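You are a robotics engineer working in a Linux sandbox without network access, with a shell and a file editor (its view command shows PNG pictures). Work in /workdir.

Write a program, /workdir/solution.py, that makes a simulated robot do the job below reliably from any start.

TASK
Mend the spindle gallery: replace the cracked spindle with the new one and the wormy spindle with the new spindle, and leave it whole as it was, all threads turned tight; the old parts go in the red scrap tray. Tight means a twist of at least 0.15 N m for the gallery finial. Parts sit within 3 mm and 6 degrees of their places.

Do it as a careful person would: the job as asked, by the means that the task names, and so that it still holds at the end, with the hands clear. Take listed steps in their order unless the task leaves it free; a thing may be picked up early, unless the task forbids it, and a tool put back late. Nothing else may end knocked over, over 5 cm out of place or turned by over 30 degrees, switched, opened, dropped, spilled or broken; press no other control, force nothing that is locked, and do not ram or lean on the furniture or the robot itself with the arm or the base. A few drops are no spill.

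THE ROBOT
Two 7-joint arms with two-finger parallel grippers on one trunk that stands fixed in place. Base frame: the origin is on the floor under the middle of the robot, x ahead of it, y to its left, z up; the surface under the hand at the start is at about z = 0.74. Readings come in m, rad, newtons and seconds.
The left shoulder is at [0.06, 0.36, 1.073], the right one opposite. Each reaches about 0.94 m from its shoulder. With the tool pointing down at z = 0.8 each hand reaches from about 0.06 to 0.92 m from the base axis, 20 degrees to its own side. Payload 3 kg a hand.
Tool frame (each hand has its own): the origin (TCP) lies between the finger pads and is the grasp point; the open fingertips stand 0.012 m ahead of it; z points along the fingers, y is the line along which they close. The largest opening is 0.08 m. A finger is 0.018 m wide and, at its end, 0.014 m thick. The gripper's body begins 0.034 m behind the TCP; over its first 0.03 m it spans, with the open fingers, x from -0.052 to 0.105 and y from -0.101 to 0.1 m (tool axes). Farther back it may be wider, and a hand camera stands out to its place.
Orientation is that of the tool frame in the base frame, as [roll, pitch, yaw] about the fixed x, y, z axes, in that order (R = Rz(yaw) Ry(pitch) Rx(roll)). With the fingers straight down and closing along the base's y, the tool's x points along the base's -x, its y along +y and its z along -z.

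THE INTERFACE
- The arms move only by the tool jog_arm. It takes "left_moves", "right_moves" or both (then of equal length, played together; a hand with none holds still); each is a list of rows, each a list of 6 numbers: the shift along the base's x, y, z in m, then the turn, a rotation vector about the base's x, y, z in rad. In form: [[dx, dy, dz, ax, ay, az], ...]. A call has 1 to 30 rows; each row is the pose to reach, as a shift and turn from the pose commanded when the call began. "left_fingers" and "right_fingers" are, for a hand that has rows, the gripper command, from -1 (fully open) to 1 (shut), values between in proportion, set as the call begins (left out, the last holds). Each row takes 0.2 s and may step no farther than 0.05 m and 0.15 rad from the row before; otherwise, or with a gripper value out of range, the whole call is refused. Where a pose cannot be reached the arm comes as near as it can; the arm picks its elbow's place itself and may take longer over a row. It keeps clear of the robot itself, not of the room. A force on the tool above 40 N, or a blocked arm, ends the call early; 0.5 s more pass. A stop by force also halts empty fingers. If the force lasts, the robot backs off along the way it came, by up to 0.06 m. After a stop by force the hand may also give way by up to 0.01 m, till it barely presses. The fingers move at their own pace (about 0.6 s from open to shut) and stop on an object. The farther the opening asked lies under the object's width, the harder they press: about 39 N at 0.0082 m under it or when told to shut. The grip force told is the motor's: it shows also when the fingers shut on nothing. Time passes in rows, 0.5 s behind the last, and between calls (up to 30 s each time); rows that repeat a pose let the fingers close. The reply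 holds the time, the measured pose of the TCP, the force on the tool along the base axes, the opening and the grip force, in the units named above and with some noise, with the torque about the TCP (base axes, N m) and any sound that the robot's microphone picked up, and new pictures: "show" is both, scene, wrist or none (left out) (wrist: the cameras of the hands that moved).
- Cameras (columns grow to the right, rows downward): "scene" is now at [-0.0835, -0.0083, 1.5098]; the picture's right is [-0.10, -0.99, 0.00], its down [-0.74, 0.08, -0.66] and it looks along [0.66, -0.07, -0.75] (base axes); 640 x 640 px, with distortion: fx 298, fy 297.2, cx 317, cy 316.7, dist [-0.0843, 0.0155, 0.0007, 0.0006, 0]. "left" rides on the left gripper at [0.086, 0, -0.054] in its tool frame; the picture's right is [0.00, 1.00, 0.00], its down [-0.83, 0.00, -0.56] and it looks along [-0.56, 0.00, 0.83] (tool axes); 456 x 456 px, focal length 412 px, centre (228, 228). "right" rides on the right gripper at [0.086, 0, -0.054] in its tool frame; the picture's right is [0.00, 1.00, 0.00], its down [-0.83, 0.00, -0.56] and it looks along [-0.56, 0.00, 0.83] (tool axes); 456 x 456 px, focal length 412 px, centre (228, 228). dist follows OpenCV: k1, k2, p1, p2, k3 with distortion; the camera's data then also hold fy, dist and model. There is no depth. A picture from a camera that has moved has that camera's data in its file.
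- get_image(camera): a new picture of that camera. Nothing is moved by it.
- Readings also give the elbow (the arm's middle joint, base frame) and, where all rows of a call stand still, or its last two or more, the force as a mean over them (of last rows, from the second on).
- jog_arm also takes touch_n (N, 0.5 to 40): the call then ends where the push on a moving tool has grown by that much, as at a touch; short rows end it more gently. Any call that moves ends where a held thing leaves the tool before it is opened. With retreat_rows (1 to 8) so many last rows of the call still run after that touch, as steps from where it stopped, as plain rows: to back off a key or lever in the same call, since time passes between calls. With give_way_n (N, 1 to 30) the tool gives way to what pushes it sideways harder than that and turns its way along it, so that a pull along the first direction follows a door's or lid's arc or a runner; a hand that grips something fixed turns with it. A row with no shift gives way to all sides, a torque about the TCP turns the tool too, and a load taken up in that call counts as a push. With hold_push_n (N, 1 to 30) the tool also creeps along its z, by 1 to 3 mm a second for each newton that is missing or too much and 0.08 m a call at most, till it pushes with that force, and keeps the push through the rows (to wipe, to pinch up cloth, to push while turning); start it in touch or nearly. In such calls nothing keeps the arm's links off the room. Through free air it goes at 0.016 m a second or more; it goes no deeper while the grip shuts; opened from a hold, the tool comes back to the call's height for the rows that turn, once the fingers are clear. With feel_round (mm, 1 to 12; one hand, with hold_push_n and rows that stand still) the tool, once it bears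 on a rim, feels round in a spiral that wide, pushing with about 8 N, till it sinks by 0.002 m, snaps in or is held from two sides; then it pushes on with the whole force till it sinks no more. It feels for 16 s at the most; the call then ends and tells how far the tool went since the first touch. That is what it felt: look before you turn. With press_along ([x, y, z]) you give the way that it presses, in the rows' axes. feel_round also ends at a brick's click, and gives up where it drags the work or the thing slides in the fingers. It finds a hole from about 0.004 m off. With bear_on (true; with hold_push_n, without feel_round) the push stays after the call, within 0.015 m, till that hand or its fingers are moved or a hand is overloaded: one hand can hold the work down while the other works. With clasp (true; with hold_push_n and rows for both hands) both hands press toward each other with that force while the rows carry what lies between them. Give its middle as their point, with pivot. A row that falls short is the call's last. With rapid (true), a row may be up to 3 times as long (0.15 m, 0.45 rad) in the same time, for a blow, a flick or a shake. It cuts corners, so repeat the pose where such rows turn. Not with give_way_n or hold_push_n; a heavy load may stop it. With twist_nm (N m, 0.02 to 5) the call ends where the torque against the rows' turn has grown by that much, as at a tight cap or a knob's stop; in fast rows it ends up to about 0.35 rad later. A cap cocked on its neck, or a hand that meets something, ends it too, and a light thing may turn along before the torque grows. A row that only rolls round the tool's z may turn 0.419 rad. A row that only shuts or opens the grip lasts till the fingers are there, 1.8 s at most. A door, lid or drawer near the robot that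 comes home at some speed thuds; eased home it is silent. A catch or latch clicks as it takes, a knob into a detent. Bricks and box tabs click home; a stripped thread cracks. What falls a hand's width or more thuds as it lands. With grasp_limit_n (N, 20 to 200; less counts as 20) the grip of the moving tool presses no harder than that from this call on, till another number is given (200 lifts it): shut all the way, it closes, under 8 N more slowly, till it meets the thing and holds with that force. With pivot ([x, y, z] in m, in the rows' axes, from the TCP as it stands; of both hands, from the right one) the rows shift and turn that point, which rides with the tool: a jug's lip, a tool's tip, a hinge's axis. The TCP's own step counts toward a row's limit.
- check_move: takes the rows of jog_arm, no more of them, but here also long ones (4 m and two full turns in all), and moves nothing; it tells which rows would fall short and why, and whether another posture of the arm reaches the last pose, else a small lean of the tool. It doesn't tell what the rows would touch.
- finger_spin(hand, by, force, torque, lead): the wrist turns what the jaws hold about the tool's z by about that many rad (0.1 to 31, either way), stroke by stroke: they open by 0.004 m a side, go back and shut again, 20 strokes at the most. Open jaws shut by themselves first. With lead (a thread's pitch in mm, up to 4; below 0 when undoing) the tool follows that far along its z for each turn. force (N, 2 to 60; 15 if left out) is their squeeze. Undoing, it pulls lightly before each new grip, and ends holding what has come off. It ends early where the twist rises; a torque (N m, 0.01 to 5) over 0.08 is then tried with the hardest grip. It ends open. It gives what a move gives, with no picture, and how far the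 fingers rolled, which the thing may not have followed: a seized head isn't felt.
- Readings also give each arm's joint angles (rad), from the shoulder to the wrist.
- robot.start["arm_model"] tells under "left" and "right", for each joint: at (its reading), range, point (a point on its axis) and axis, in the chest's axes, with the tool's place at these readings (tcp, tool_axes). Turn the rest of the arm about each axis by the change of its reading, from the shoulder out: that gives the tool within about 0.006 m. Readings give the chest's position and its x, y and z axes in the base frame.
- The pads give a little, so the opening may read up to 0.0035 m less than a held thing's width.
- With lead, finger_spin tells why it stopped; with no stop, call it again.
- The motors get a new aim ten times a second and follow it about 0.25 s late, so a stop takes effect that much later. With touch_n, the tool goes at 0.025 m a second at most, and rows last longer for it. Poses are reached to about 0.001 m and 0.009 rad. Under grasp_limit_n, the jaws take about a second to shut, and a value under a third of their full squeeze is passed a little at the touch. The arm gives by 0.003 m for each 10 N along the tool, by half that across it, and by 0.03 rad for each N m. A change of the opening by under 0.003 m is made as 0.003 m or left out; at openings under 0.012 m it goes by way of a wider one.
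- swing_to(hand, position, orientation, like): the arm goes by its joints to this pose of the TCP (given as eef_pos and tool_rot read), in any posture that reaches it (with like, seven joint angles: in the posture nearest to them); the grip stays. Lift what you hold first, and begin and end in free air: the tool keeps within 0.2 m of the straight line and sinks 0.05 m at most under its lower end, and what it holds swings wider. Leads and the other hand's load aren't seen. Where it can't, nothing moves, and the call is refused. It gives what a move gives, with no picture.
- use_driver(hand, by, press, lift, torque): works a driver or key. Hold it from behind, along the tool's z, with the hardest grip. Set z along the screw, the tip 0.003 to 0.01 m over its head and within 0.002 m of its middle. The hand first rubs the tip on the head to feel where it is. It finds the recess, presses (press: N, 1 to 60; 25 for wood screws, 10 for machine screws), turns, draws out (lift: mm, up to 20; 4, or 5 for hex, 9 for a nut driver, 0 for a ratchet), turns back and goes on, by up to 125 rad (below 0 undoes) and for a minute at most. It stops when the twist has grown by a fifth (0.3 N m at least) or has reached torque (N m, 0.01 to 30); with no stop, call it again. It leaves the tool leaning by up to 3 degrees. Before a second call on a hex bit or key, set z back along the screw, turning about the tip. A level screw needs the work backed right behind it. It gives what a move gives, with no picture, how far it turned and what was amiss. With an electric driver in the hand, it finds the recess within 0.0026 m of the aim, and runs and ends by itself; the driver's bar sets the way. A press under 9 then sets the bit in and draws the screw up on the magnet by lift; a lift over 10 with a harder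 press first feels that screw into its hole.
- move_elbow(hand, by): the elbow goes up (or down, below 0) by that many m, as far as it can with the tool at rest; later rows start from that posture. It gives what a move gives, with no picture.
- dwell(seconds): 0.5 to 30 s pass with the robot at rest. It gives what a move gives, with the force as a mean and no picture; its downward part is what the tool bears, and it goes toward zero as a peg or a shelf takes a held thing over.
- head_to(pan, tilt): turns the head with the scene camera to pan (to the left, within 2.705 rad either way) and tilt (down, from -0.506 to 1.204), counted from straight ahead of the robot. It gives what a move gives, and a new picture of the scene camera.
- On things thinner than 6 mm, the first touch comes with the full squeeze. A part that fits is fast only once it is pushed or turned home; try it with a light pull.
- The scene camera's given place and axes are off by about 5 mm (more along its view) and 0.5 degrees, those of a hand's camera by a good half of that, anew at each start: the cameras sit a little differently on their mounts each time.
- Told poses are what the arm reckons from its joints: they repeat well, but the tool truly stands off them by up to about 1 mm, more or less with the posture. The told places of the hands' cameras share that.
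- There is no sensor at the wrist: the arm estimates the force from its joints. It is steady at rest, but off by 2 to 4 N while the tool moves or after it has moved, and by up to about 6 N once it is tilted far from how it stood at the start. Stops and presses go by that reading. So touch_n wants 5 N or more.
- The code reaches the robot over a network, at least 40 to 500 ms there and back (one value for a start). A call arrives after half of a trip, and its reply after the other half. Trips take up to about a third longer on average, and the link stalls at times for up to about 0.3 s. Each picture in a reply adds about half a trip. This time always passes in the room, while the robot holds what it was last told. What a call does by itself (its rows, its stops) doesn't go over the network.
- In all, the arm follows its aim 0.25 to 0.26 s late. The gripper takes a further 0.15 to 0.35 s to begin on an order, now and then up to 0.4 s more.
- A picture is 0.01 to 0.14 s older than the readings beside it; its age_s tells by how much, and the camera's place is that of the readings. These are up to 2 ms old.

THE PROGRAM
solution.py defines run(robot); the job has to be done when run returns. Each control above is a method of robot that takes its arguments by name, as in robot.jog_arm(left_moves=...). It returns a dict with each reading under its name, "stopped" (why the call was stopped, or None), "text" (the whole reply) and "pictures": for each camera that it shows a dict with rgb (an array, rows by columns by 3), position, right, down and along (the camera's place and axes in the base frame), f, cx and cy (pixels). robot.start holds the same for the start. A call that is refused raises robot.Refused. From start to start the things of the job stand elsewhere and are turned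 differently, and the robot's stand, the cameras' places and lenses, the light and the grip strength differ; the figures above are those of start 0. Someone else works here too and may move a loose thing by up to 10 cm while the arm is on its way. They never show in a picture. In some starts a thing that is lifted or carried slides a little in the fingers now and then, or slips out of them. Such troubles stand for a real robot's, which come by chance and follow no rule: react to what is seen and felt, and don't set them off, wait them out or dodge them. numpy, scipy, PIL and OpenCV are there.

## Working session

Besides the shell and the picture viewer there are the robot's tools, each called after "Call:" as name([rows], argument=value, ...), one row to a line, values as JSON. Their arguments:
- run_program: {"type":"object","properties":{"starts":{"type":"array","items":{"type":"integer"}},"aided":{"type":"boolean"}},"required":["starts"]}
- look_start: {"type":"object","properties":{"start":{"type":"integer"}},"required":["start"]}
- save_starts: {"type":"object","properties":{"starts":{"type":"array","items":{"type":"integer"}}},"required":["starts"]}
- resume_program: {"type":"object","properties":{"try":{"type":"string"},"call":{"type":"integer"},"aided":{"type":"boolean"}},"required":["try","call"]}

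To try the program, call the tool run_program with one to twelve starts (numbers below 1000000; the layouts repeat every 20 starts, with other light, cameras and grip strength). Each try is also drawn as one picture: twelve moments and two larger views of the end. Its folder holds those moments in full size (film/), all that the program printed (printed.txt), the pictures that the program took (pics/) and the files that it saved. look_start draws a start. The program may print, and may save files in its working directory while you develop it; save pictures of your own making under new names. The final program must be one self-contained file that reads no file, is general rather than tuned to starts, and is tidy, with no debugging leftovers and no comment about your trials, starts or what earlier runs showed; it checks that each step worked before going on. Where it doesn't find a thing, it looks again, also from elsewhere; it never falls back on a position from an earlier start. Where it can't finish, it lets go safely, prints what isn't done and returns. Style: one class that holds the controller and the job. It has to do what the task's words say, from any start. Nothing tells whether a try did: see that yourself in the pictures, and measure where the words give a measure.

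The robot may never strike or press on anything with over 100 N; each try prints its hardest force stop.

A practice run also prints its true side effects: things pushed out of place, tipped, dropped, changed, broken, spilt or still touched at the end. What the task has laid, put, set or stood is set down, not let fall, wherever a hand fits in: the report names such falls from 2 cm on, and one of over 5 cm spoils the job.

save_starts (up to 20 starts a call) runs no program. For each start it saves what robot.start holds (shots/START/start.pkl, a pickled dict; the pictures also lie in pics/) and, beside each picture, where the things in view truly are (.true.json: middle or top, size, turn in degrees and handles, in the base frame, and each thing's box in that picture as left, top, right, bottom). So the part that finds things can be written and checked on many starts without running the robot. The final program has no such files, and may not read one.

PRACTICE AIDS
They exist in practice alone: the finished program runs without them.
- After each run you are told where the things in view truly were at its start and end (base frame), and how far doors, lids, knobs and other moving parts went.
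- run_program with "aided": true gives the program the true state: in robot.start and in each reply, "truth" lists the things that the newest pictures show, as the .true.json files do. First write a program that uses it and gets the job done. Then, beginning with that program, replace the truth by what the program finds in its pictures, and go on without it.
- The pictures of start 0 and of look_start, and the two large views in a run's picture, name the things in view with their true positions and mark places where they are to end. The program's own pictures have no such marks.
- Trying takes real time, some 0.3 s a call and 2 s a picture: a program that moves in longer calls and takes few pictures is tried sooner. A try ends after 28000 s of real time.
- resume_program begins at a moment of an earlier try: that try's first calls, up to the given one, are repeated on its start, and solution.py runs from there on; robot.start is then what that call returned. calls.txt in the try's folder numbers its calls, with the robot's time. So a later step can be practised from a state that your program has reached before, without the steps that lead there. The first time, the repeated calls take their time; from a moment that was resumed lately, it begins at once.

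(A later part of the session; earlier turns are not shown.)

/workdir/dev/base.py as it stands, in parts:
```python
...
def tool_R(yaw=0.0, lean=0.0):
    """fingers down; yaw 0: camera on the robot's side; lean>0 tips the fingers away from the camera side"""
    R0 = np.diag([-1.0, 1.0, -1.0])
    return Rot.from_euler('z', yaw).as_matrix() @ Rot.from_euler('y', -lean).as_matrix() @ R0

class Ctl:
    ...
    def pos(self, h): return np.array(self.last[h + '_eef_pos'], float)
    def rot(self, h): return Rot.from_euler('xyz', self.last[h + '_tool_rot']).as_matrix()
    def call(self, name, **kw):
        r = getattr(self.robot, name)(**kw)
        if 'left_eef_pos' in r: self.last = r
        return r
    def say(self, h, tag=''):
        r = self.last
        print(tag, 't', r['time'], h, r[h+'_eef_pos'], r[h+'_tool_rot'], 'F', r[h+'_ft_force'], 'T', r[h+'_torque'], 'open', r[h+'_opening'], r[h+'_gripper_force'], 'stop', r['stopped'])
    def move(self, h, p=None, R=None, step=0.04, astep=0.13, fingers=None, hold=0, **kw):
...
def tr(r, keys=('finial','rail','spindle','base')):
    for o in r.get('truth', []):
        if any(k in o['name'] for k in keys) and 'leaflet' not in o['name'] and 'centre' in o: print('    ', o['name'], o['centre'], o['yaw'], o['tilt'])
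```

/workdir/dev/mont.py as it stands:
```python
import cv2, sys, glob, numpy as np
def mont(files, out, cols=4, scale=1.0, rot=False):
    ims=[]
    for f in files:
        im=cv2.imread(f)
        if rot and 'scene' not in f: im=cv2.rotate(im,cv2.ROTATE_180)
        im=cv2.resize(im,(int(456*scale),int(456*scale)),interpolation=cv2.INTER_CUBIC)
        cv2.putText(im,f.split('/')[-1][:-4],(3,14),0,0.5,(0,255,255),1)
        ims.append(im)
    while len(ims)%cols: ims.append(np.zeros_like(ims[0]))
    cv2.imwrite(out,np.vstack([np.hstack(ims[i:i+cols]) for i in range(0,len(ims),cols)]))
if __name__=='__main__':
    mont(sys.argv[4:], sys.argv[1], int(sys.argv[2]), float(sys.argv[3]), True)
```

View /workdir/pics/m.png

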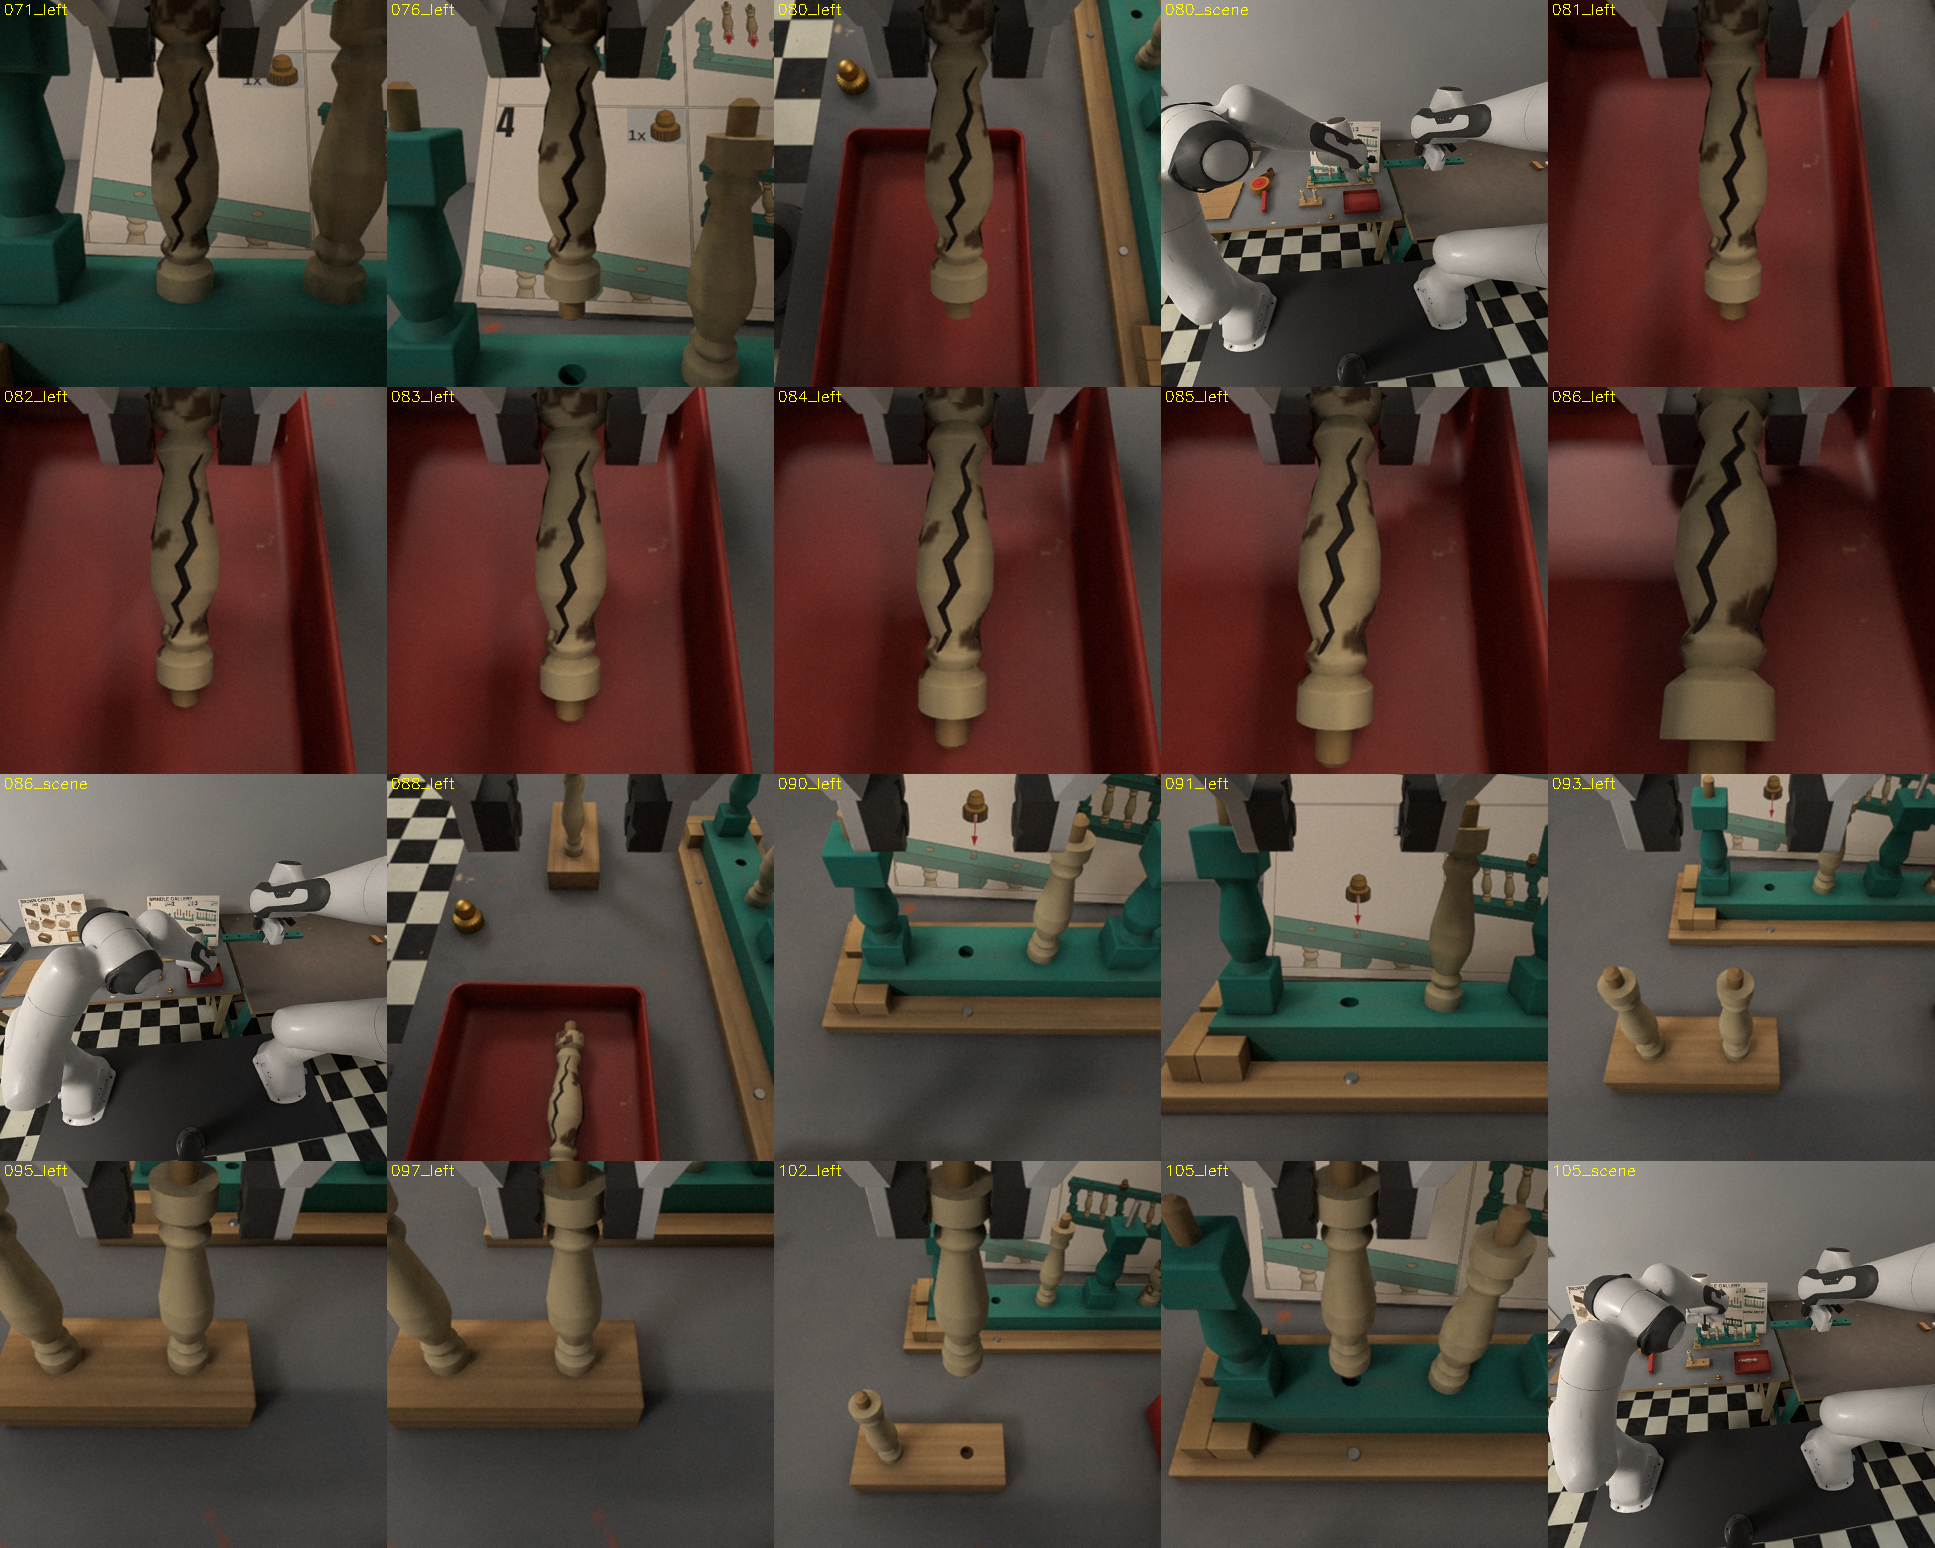

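```bash
cd /workdir; cat dev/base.py > solution.py; cat >> solution.py <<'EOF'

def fing(w): return 1 - w / 0.04
def run(robot):
    c = Ctl(robot)
    h = 'left'
    def go(p, R=None, **kw):
        r = c.move(h, p, R, **kw)
        return r
    S = np.array([0.670, 0.0960, 0.858])
    R = tool_R()
    for off in [(0,0),(0.0015,0),(0.003,0),(0,0.0015),(0,0.003),(0,-0.002),(-0.002,0),(0,0)]:
        o = np.r_[off, 0]
        go(S+o+[0,0,0.016], R, step=0.005); go(S+o+[0,0,0.016], R); c.say(h, 'over %s' % (off,))
        r = go(S+o+[0,0,-0.003], R, step=0.002, touch_n=5, hold=1, show='wrist'); c.say(h, '  down')
        for t in r['truth']:
            if t['name'] == 'spindle' and abs(t['centre'][1]-0.096) < 0.01: print('     ', t['centre'], t['tilt'])
    go(None, fingers=fing(0.032), hold=3)
    go(S+[0,0,0.12], R, show='wrist')
    go([0.45,0.40,1.1], R)
    h = 'right'
    G = np.array([0.669, -0.0058, 0.872])
    R = tool_R(np.pi/2)
    go(G+[0,0,0.14], R); go(G+[0,0,0.03], R, step=0.02)
    for off in [(0,0,0),(0.0015,0,0),(0.003,0,0),(0,0.0015,0),(0,0.003,0),(0,-0.003,0),(0,0,0.012),(0,0,0.024),(0,0,0)]:
        o = np.r_[off[:2], 0]; R = tool_R(np.pi/2+off[2])
        go(G+o+[0,0,0.025], R, step=0.005); go(G+o+[0,0,0.025], R); c.say(h, 'over %s' % (off,))
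        r = go(G+o+[0,0,-0.003], R, step=0.002, touch_n=6, hold=1, show='wrist'); c.say(h, '  down'); tr(r, ['rail','base'])
    go(None, fingers=fing(0.05), hold=3)
    r = go(G+[0,0,0.1], R, show='wrist'); tr(r)
    R = tool_R()
    go([0.42,0.05,0.97], R); go([0.42,0.05,0.78], R); go([0.42,0.05,0.756], R, step=0.01)
    go(None, fingers=1, hold=4); c.say(h, 'grip')
    go([0.42,0.05,0.95], R); go(G+[0,0,0.06], R); go(G+[0,0,0.032], R, step=0.01); go(G+[0,0,0.032], R, show='wrist')
    r = go(G+[0,0,0.018], R, step=0.002, touch_n=5, hold=1, show='wrist'); c.say(h, '  down'); tr(r, ['finial'])
EOF
```

```text
(no output)
```

Call:
resume_program(try="005_start0", call=87, aided=true)

```text
start 0: the program ran to its end; ended at 479 s after 67 calls; force stops 0; side effects: gallery finial is still touched; picture: runs/006_start0/film.png
truly, at the start (base frame, m): spindle middle [0.515, 0.185, 0.808], turned -90.0 degrees; spindle middle [0.67, 0.047, 0.818], turned -90.0 degrees; spindle middle [0.515, 0.125, 0.808], turned -90.0 degrees; spindle middle [0.67, -0.107, 0.818], turned -90.0 degrees; top rail middle [0.67, -0.005, 0.869], turned -90.0 degrees; gallery finial middle [0.67, -0.005, 0.891], turned -90.0 degrees; cracked spindle middle [0.67, 0.097, 0.818], turned -90.0 degrees; wormy spindle middle [0.67, -0.057, 0.818], turned -90.0 degrees; scrap tray top [0.497, -0.109, 0.744], turned -90.0 degrees; spindle gallery leaflet middle [0.837, -0.047, 0.873], turned -93.0 degrees; gallery base middle [0.67, -0.005, 0.817], turned -90.0 degrees; red scrap tray middle [0.497, -0.109, 0.757], turned -90.0 degrees; red tape gun middle [0.614, 0.434, 0.769], turned 10.0 degrees
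truly, at the end (base frame, m): spindle middle [0.515, 0.185, 0.808], turned -90.0 degrees; spindle middle [0.67, 0.046, 0.818], turned -102.0 degrees; spindle middle [0.731, 0.074, 0.75], turned 179.0 degrees; spindle middle [0.67, -0.107, 0.818], turned -95.0 degrees; top rail middle [0.67, -0.006, 0.869], turned -90.0 degrees; gallery finial middle [0.671, -0.006, 0.897], turned -102.0 degrees; cracked spindle middle [0.518, -0.11, 0.754], turned 0.0 degrees; wormy spindle middle [0.671, -0.057, 0.818], turned -93.0 degrees; scrap tray top [0.497, -0.13, 0.744], turned -91.0 degrees; gallery base middle [0.671, -0.006, 0.817], turned -90.0 degrees; spindle gallery leaflet middle [0.838, -0.047, 0.873], turned -93.0 degrees; red scrap tray middle [0.497, -0.13, 0.757], turned -91.0 degrees; red tape gun middle [0.614, 0.434, 0.769], turned 10.0 degrees; brown carton right bottom flap middle [0.492, 0.655, 0.745], turned to -0.0 degrees (shut 90.0, open 0.0)
truly, parts that move: brown carton right bottom flap turns from 90 (shut) to 0 (open) degrees: -0 at the start, -0 to -0 on the way, -0 at the end
0
over (0, 0, 0.012) t 441.5 right [0.6688, -0.0051, 0.8971] [3.142, -0.002, -1.553] F [2.6, -1.4, -0.7] T [0.25, 0.2, 0.04] open 0.0339 38.8 stop None
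  down t 445.0 right [0.669, -0.0054, 0.876] [3.14, 0.0, -1.56] F [-7.2, -1.5, -2.0] T [0.31, -0.32, 0.08] open 0.0583 66.8 stop stopped in row 14 (right hand): the force on the tool changed by as much as was asked; the commanded pose now lies on the row's line, as far along as the tool got
     top rail [0.666, -0.006, 0.873] -90.0 6
     gallery base [0.668, -0.005, 0.818] -90.0 2
over (0, 0, 0.024) t 447.9 right [0.6692, -0.0061, 0.8973] [-3.14, 0.0, -1.548] F [0.3, 0.2, -3.6] T [0.05, -0.05, -0.05] open 0.0343 39.1 stop None
  down t 451.4 right [0.6692, -0.0057, 0.8752] [-3.14, 0.0, -1.552] F [2.5, 0.1, 0.6] T [0.06, 0.11, 0.02] open 0.0343 39.0 stop stopped in row 14 (right hand): the force on the tool changed by as much as was asked; the commanded pose now lies on the row's line, as far along as the tool got
     top rail [0.669, -0.006, 0.877] -89.0 4
     gallery base [0.67, -0.006, 0.817] -90.0 0
over (0, 0, 0) t 454.3 right [0.6688, -0.0057, 0.8977] [-3.138, 0.002, -1.566] F [2.0, 0.7, -3.0] T [0.03, 0.07, -0.03] open 0.0343 39.3 stop None
  down t 457.8 right [0.6691, -0.0052, 0.8746] [3.138, -0.007, -1.569] F [0.2, -0.3, -1.3] T [0.05, 0.0, 0.04] open 0.0341 37.9 stop stopped in row 14 (right hand): the force on the tool changed by as much as was asked; the commanded pose now lies on the row's line, as far along as the tool got
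     top rail [0.669, -0.006, 0.876] -90.0 2
     gallery base [0.67, -0.005, 0.817] -90.0 0
     spindle [0.515, 0.185, 0.808] -90.0 0
     spindle [0.67, 0.046, 0.818] -102.0 0
     spindle [0.731, 0.074, 0.75] 179.0 91
     spindle [0.67, -0.107, 0.818] -95.0 0
     top rail [0.67, -0.006, 0.869] -90.0 0
     gallery finial [0.42, 0.05, 0.755] -101.0 0
     cracked spindle [0.518, -0.11, 0.754] 0.0 91
     wormy spindle [0.67, -0.057, 0.818] -93.0 0
     gallery base [0.67, -0.005, 0.817] -90.0 0
grip t 470.1 right [0.4196, 0.0495, 0.7554] [-3.14, -0.007, -3.138] F [0.7, -1.1, -1.1] T [0.17, 0.01, 0.02] open 0.0246 39.2 stop None
  down t 478.5 right [0.6696, -0.0057, 0.8974] [3.138, -0.003, 3.138] F [1.0, 0.2, 0.3] T [-0.02, 0.1, 0.1] open 0.0246 38.8 stop stopped in row 6 (right hand): the force on the tool changed by as much as was asked; the commanded pose now lies on the row's line, as far along as the tool got
     gallery finial [0.671, -0.006, 0.897] -102.0 0
```

```bash
cd /workdir; cut -c1-175 runs/006_start0/printed.txt; tail -n 3 runs/006_start0/calls.txt
```

```text
over (0, 0) t 362.0 left [0.6705, 0.0963, 0.8739] [-3.138, 0.0, -3.141] F [-1.1, -0.5, 1.4] T [0.22, -0.08, -0.02] open 0.0176 39.4 stop None
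  down t 364.0 left [0.6704, 0.0963, 0.8679] [-3.14, 0.0, -3.141] F [-2.1, 1.1, 2.1] T [-0.05, -0.03, 0.05] open 0.0176 38.6 stop stopped in row 6 (left hand): the force on th
      [0.669, 0.096, 0.828] 0
over (0.0015, 0) t 366.3 left [0.6714, 0.0949, 0.8734] [-3.138, 0.0, -3.141] F [0.6, 0.0, 0.2] T [0.03, 0.1, 0.05] open 0.0176 38.9 stop None
  down t 368.3 left [0.6717, 0.0957, 0.8675] [3.135, 0.002, 3.141] F [-0.2, -1.5, 1.8] T [0.13, 0.16, -0.07] open 0.0176 39.3 stop stopped in row 6 (left hand): the force on t
      [0.67, 0.095, 0.827] 0
over (0.003, 0) t 370.6 left [0.6725, 0.096, 0.8743] [-3.138, 0.0, 3.141] F [0.5, -0.6, 0.4] T [0.18, 0.12, -0.09] open 0.0176 39.1 stop None
  down t 372.5 left [0.6735, 0.0961, 0.8676] [-3.14, 0.0, 3.141] F [0.1, -0.6, 0.6] T [-0.09, 0.14, -0.05] open 0.0176 39.5 stop stopped in row 6 (left hand): the force on the
      [0.671, 0.096, 0.828] 2
over (0, 0.0015) t 374.8 left [0.6691, 0.0977, 0.8743] [-3.14, 0.0, 3.142] F [-0.4, -1.2, 0.7] T [0.03, 0.03, 0.21] open 0.0176 38.9 stop None
  down t 376.7 left [0.6705, 0.0973, 0.8685] [-3.14, 0.0, 3.142] F [-0.2, -0.3, 2.1] T [0.03, 0.06, -0.06] open 0.0176 39.1 stop stopped in row 6 (left hand): the force on the
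      [0.668, 0.097, 0.829] 2
over (0, 0.003) t 379.0 left [0.6698, 0.0995, 0.8747] [-3.14, 0.0, 3.142] F [0.3, -1.7, -0.5] T [0.12, 0.21, -0.02] open 0.0176 39.2 stop None
  down t 380.9 left [0.6703, 0.0994, 0.8686] [-3.14, 0.0, 3.142] F [0.1, -1.0, 0.8] T [-0.07, 0.26, -0.04] open 0.0176 39.3 stop stopped in row 6 (left hand): the force on the
      [0.668, 0.099, 0.829] 2
over (0, -0.002) t 383.1 left [0.6701, 0.0942, 0.8739] [-3.138, 0.0, 3.142] F [-1.1, -1.4, 1.2] T [0.17, 0.13, 0.04] open 0.0176 38.8 stop None
  down t 385.1 left [0.6706, 0.0948, 0.8685] [-3.14, 0.0, 3.142] F [0.2, -0.6, 2.3] T [-0.02, 0.08, -0.12] open 0.0176 39.2 stop stopped in row 6 (left hand): the force on the
      [0.668, 0.095, 0.829] 2
over (-0.002, 0) t 387.4 left [0.668, 0.0966, 0.8746] [-3.14, 0.0, 3.142] F [-0.4, -2.0, 0.9] T [0.05, 0.19, -0.11] open 0.0176 38.9 stop None
  down t 389.3 left [0.6684, 0.096, 0.8685] [3.135, 0.0, -3.142] F [0.2, -1.1, 1.3] T [0.26, 0.15, 0.03] open 0.0176 38.8 stop stopped in row 6 (left hand): the force on the t
      [0.665, 0.096, 0.829] 3
over (0, 0) t 391.6 left [0.67, 0.0966, 0.8745] [-3.14, 0.0, -3.141] F [0.5, -1.1, 0.9] T [0.05, 0.19, 0.09] open 0.0176 39.1 stop None
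  down t 393.5 left [0.6702, 0.0959, 0.8685] [-3.14, 0.0, -3.141] F [0.2, -0.2, 1.2] T [-0.04, 0.01, 0.04] open 0.0176 38.9 stop stopped in row 6 (left hand): the force on the
      [0.667, 0.096, 0.829] 3
over (0, 0, 0) t 406.9 right [0.6698, -0.0053, 0.8975] [3.14, 0.002, -1.569] F [0.9, 1.1, -2.0] T [-0.01, 0.06, 0.13] open 0.0339 39.0 stop None
  down t 411.0 right [0.6692, -0.0057, 0.8715] [3.142, -0.002, -1.569] F [-0.3, 1.0, -0.4] T [0.0, -0.07, 0.14] open 0.0339 38.9 stop stopped in row 16 (right hand): the force
     top rail [0.669, -0.006, 0.869] -90.0 0
     gallery base [0.669, -0.005, 0.817] -90.0 0
over (0.0015, 0, 0) t 414.1 right [0.6704, -0.0056, 0.8983] [-3.14, 0.004, -1.569] F [1.9, 0.7, -2.0] T [0.06, 0.15, -0.01] open 0.0339 38.7 stop None
  down t 418.0 right [0.6704, -0.0054, 0.8717] [-3.138, -0.001, -1.571] F [0.8, -1.5, 1.1] T [-0.03, 0.03, -0.01] open 0.0339 39.2 stop stopped in row 16 (right hand): the for
     top rail [0.67, -0.006, 0.869] -90.0 0
     gallery base [0.669, -0.005, 0.817] -90.0 0
over (0.003, 0, 0) t 421.1 right [0.6716, -0.0059, 0.8967] [3.135, 0.0, -1.571] F [0.4, -1.5, -3.2] T [0.31, 0.05, -0.07] open 0.0339 39.0 stop None
  down t 422.5 right [0.6717, -0.0058, 0.8967] [3.136, 0.0, -1.571] F [0.3, -1.4, -2.5] T [0.26, 0.03, -0.06] open 0.0339 38.5 stop stopped in row 3 (right hand): the force on
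     top rail [0.672, -0.006, 0.889] -90.0 0
     gallery base [0.67, -0.005, 0.817] -90.0 0
over (0, 0.0015, 0) t 424.6 right [0.6683, -0.0039, 0.8974] [-3.138, -0.002, -1.571] F [1.1, -0.4, -2.0] T [0.14, 0.06, 0.05] open 0.0339 39.3 stop None
  down t 428.3 right [0.669, -0.0047, 0.8761] [3.141, 0.002, -1.571] F [0.9, 0.8, -0.2] T [0.27, 0.06, 0.09] open 0.0339 38.7 stop stopped in row 15 (right hand): the force on
     top rail [0.669, -0.005, 0.869] -90.0 0
     gallery base [0.67, -0.005, 0.817] -90.0 0
over (0, 0.003, 0) t 431.1 right [0.6696, -0.0028, 0.8973] [3.141, 0.002, -1.571] F [0.6, 0.1, -2.1] T [0.05, -0.08, 0.05] open 0.0339 38.7 stop None
  down t 434.7 right [0.6687, -0.0032, 0.8762] [3.141, 0.002, -1.571] F [0.9, -0.8, 1.1] T [0.26, 0.14, -0.01] open 0.0339 39.0 stop stopped in row 14 (right hand): the force 
     top rail [0.669, -0.003, 0.869] -90.0 0
     gallery base [0.67, -0.004, 0.817] -90.0 0
over (0, -0.003, 0) t 437.6 right [0.6695, -0.0075, 0.8974] [3.14, 0.003, -1.571] F [1.1, 3.6, -2.0] T [0.3, 0.26, 0.01] open 0.0339 38.5 stop None
  down t 439.4 right [0.6694, -0.0065, 0.8936] [-3.141, 0.007, -1.571] F [2.0, 0.2, -1.5] T [0.17, 0.12, -0.04] open 0.0339 39.1 stop stopped in row 5 (right hand): the force 
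     top rail [0.669, -0.007, 0.886] -90.0 0
     gallery base [0.669, -0.006, 0.817] -90.0 0
over (0, 0, 0.012) t 441.5 right [0.6688, -0.0051, 0.8971] [3.142, -0.002, -1.553] F [2.6, -1.4, -0.7] T [0.25, 0.2, 0.04] open 0.0339 38.8 stop None
  down t 445.0 right [0.669, -0.0054, 0.876] [3.14, 0.0, -1.56] F [-7.2, -1.5, -2.0] T [0.31, -0.32, 0.08] open 0.0583 66.8 stop stopped in row 14 (right hand): the force on t
     top rail [0.666, -0.006, 0.873] -90.0 6
     gallery base [0.668, -0.005, 0.818] -90.0 2
over (0, 0, 0.024) t 447.9 right [0.6692, -0.0061, 0.8973] [-3.14, 0.0, -1.548] F [0.3, 0.2, -3.6] T [0.05, -0.05, -0.05] open 0.0343 39.1 stop None
  down t 451.4 right [0.6692, -0.0057, 0.8752] [-3.14, 0.0, -1.552] F [2.5, 0.1, 0.6] T [0.06, 0.11, 0.02] open 0.0343 39.0 stop stopped in row 14 (right hand): the force on t
     top rail [0.669, -0.006, 0.877] -89.0 4
     gallery base [0.67, -0.006, 0.817] -90.0 0
over (0, 0, 0) t 454.3 right [0.6688, -0.0057, 0.8977] [-3.138, 0.002, -1.566] F [2.0, 0.7, -3.0] T [0.03, 0.07, -0.03] open 0.0343 39.3 stop None
  down t 457.8 right [0.6691, -0.0052, 0.8746] [3.138, -0.007, -1.569] F [0.2, -0.3, -1.3] T [0.05, 0.0, 0.04] open 0.0341 37.9 stop stopped in row 14 (right hand): the force 
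     top rail [0.669, -0.006, 0.876] -90.0 2
     gallery base [0.67, -0.005, 0.817] -90.0 0
     spindle [0.515, 0.185, 0.808] -90.0 0
     spindle [0.67, 0.046, 0.818] -102.0 0
     spindle [0.731, 0.074, 0.75] 179.0 91
     spindle [0.67, -0.107, 0.818] -95.0 0
     top rail [0.67, -0.006, 0.869] -90.0 0
     gallery finial [0.42, 0.05, 0.755] -101.0 0
     cracked spindle [0.518, -0.11, 0.754] 0.0 91
     wormy spindle [0.67, -0.057, 0.818] -93.0 0
     gallery base [0.67, -0.005, 0.817] -90.0 0
grip t 470.1 right [0.4196, 0.0495, 0.7554] [-3.14, -0.007, -3.138] F [0.7, -1.1, -1.1] T [0.17, 0.01, 0.02] open 0.0246 39.2 stop None
  down t 478.5 right [0.6696, -0.0057, 0.8974] [3.138, -0.003, 3.138] F [1.0, 0.2, 0.3] T [-0.02, 0.1, 0.1] open 0.0246 38.8 stop stopped in row 6 (right hand): the force on t
     gallery finial [0.671, -0.006, 0.897] -102.0 0
152 475.4 s jog_arm
153 476.4 s jog_arm
154 478.5 s jog_arm
```

```bash
cd /workdir; python3 dev/mont.py pics/m.png 5 0.85 $(ls runs/006_start0/pics/*.png | tail -n 21 | sed -n '1,2p;8,21p')
```

```text
(no output)
```

View /workdir/pics/m.png

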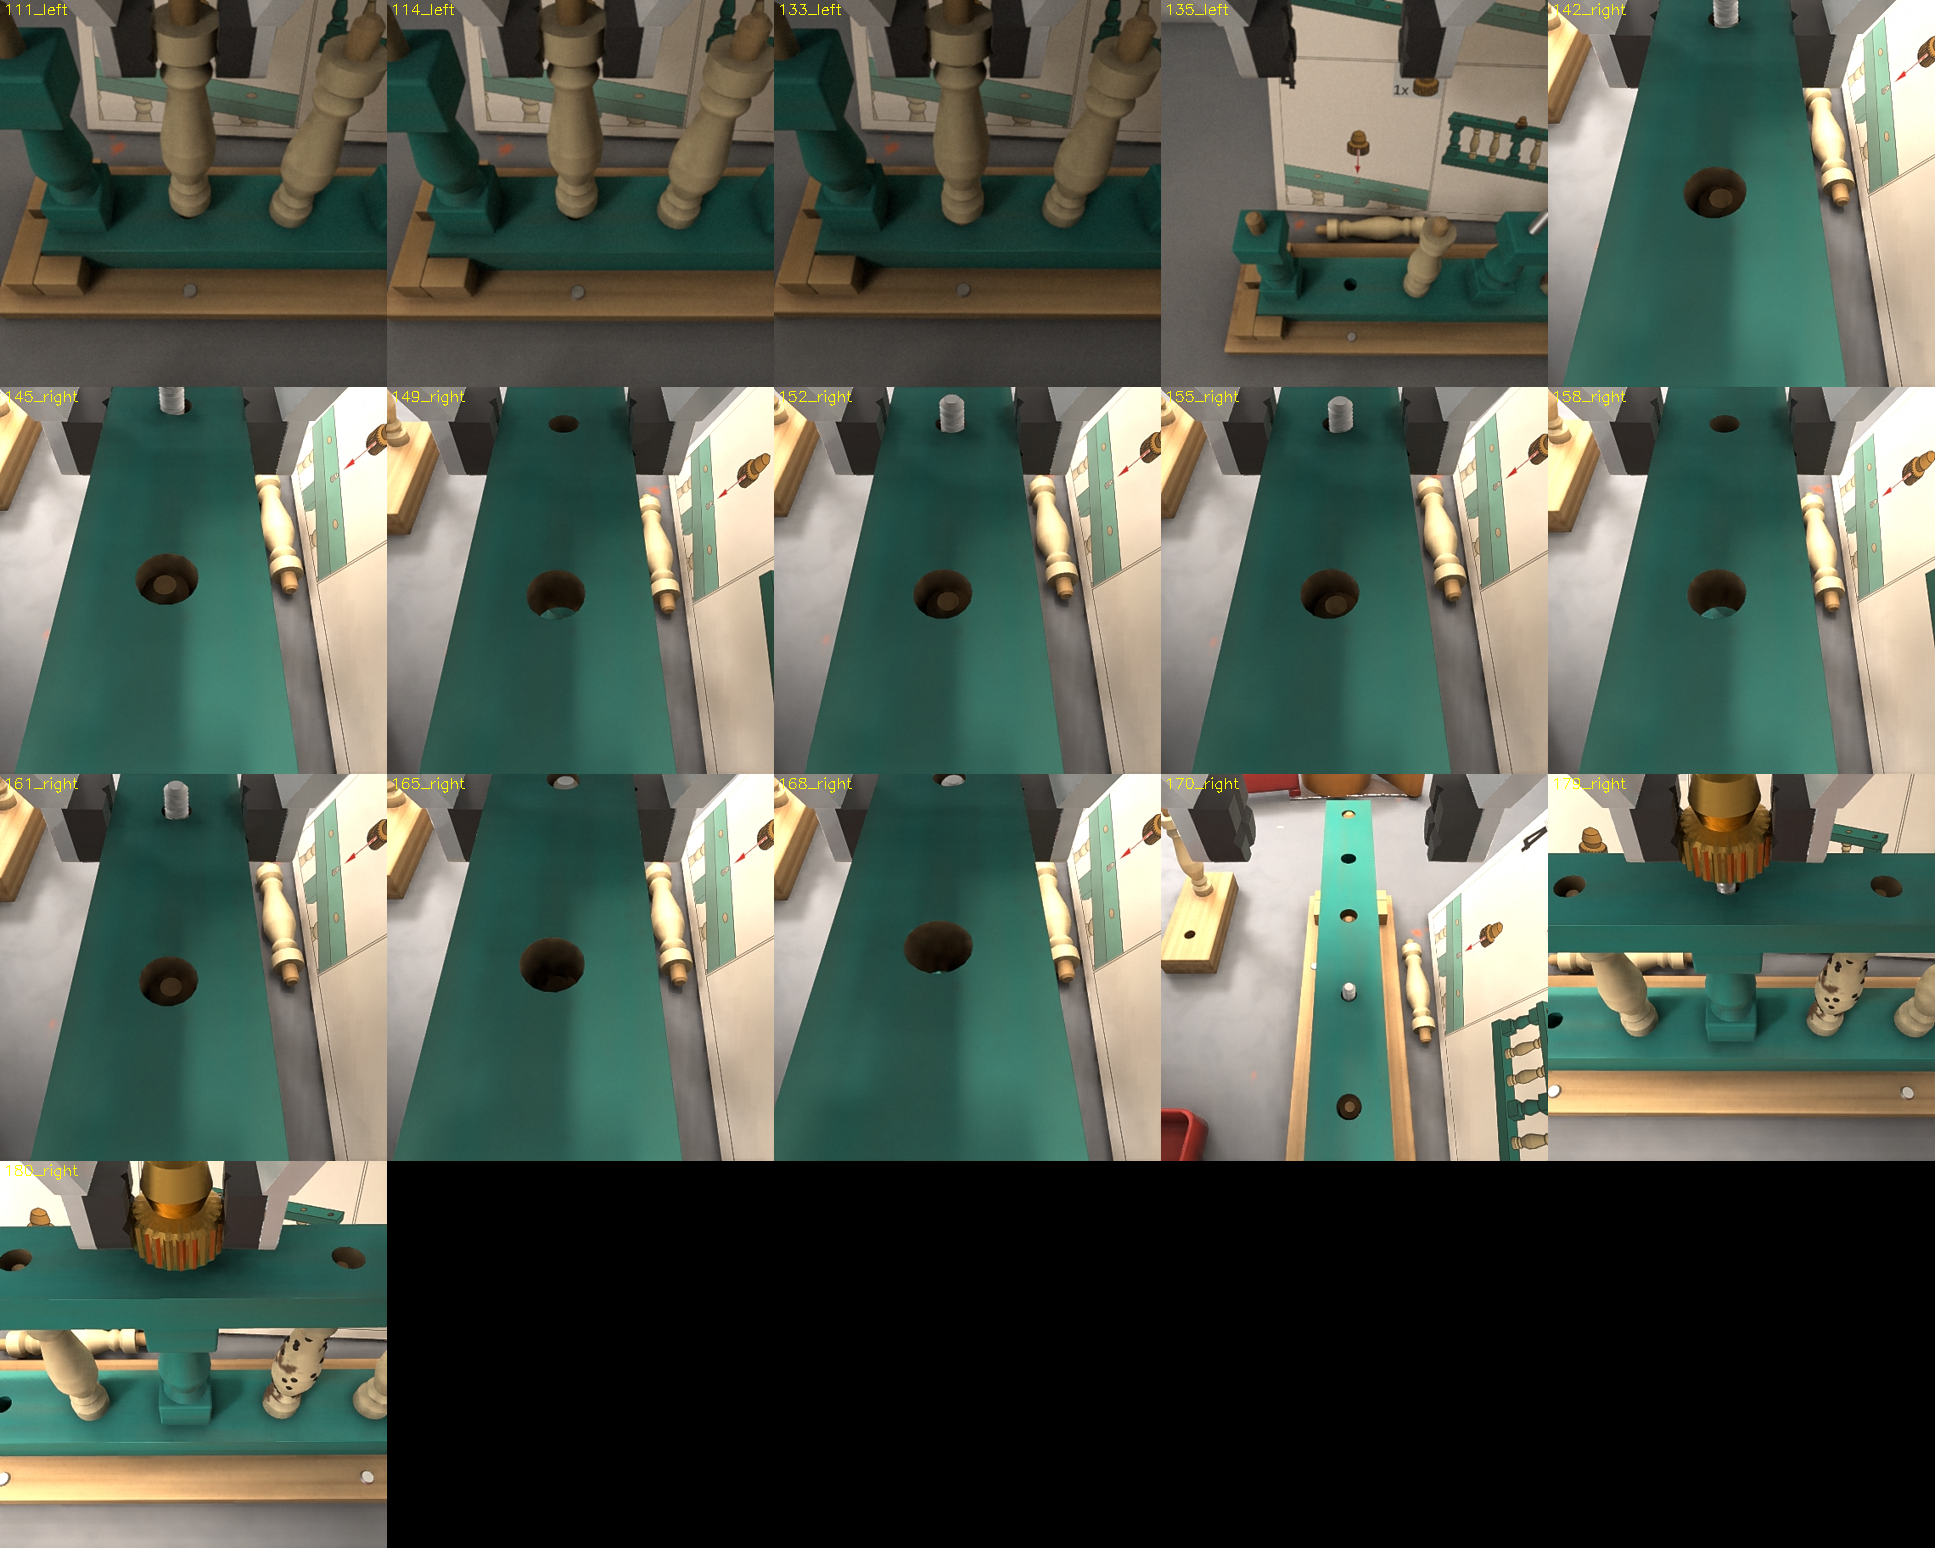

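```bash
cd /workdir; python3 -c "
import cv2,numpy as np
def z(f,x0,y0,w,h,s,g=1):
    im=cv2.rotate(cv2.imread(f),cv2.ROTATE_180)[y0:y0+h,x0:x0+w]
    im=np.clip(im.astype(float)*g,0,255).astype('uint8')
    return cv2.resize(im,None,fx=s,fy=s,interpolation=cv2.INTER_CUBIC)
a=z('runs/005_start0/pics/076_left.png',130,256,200,200,4,1.8)
b=z('runs/006_start0/pics/145_right.png',256,90,200,200,4)
c=z('runs/005_start0/pics/105_left.png',130,130,200,200,4,1.8)
d=z('runs/002_start0/pics/032_right.png',125,120,200,200,4)
cv2.imwrite('pics/z.png',np.vstack([np.hstack([a,b]),np.hstack([c,d])]))
"
```

```text
(no output)
```

View /workdir/pics/z.png

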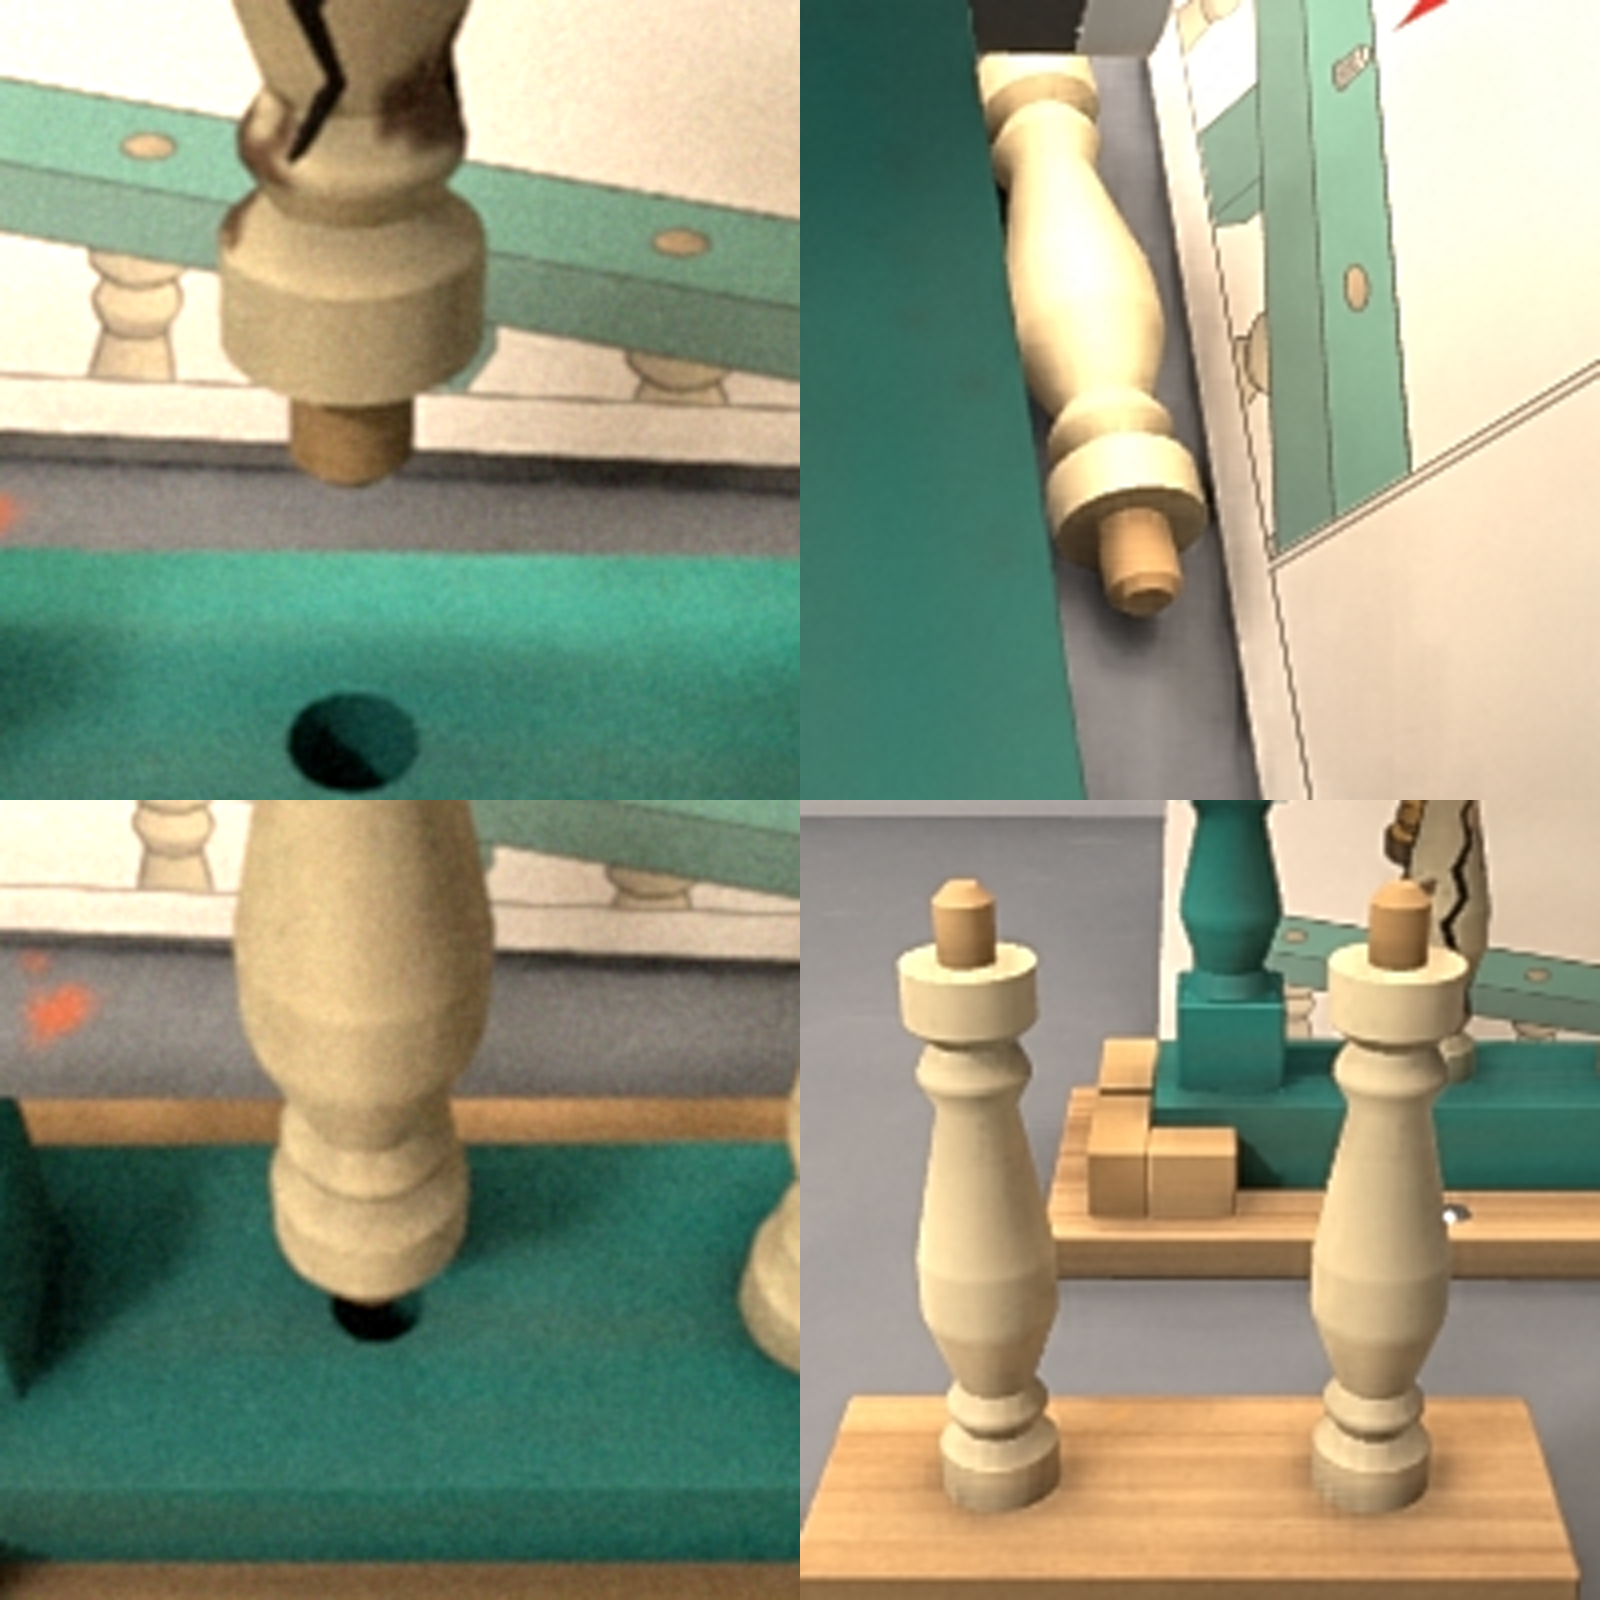

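```bash
cd /workdir; cat dev/base.py > solution.py; cat >> solution.py <<'EOF'

def fing(w): return 1 - w / 0.04
def run(robot):
    c = Ctl(robot)
    h = 'left'
    L = np.array([0,0,0.095])
    foot = lambda: c.pos(h) + c.rot(h) @ L
    def jog(d, n=1, hold=1, **kw):
        rows = [[float(v) for v in np.r_[d, 0,0,0] * min(1, (i + 1) / n)] for i in range(n + hold)]
        return c.call('jog_arm', left_moves=rows, **kw)
    f = lambda v: np.round(np.array(v)*1000, 1).tolist()
    print('small steps')
    for ax in (0, 1):
        for s in (1,1,1,1,-1,-1,-1,-1):
            a = foot(); d = np.zeros(3); d[ax] = 0.0004*s
            jog(d); print(f(d), f(foot()-a), c.last['left_tool_rot'], c.last['left_ft_force'])
    def servo(P):
        e = []
        for i in range(6):
            d = P - foot(); e.append(round(float(np.linalg.norm(d[:2]))*1000, 1))
            if np.linalg.norm(d[:2]) < 0.00025 and abs(d[2]) < 0.0007: break
            jog(d * (1 if i == 0 else 0.8), n=2, hold=1)
        return e
    H = np.array([0.6700, 0.0965, 0.7755])
    for off in [(0,0),(0.001,0),(0.002,0),(0.001,0.001),(0.001,-0.001),(0,0.001),(0,-0.001),(-0.001,0),(0.002,0.001),(0.002,-0.001),(0.001,0.002),(0.003,0)]:
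        P = H + np.r_[off, 0]
        e = servo(P); a = foot()
        r = jog(np.array([0,0,-0.008]), n=8, touch_n=5, show='wrist')
        t = [t for t in r['truth'] if t['name'] == 'spindle' and abs(t['centre'][1]-0.096) < 0.01][0]
        print(f(off), e, 'from', f(a-H), 'to', f(foot()-H), bool(r['stopped']), r['left_ft_force'], t['centre'], t['tilt'])
        jog(np.array([0,0,H[2]-foot()[2]+0.0005]), n=3)
EOF
```

```text
(no output)
```

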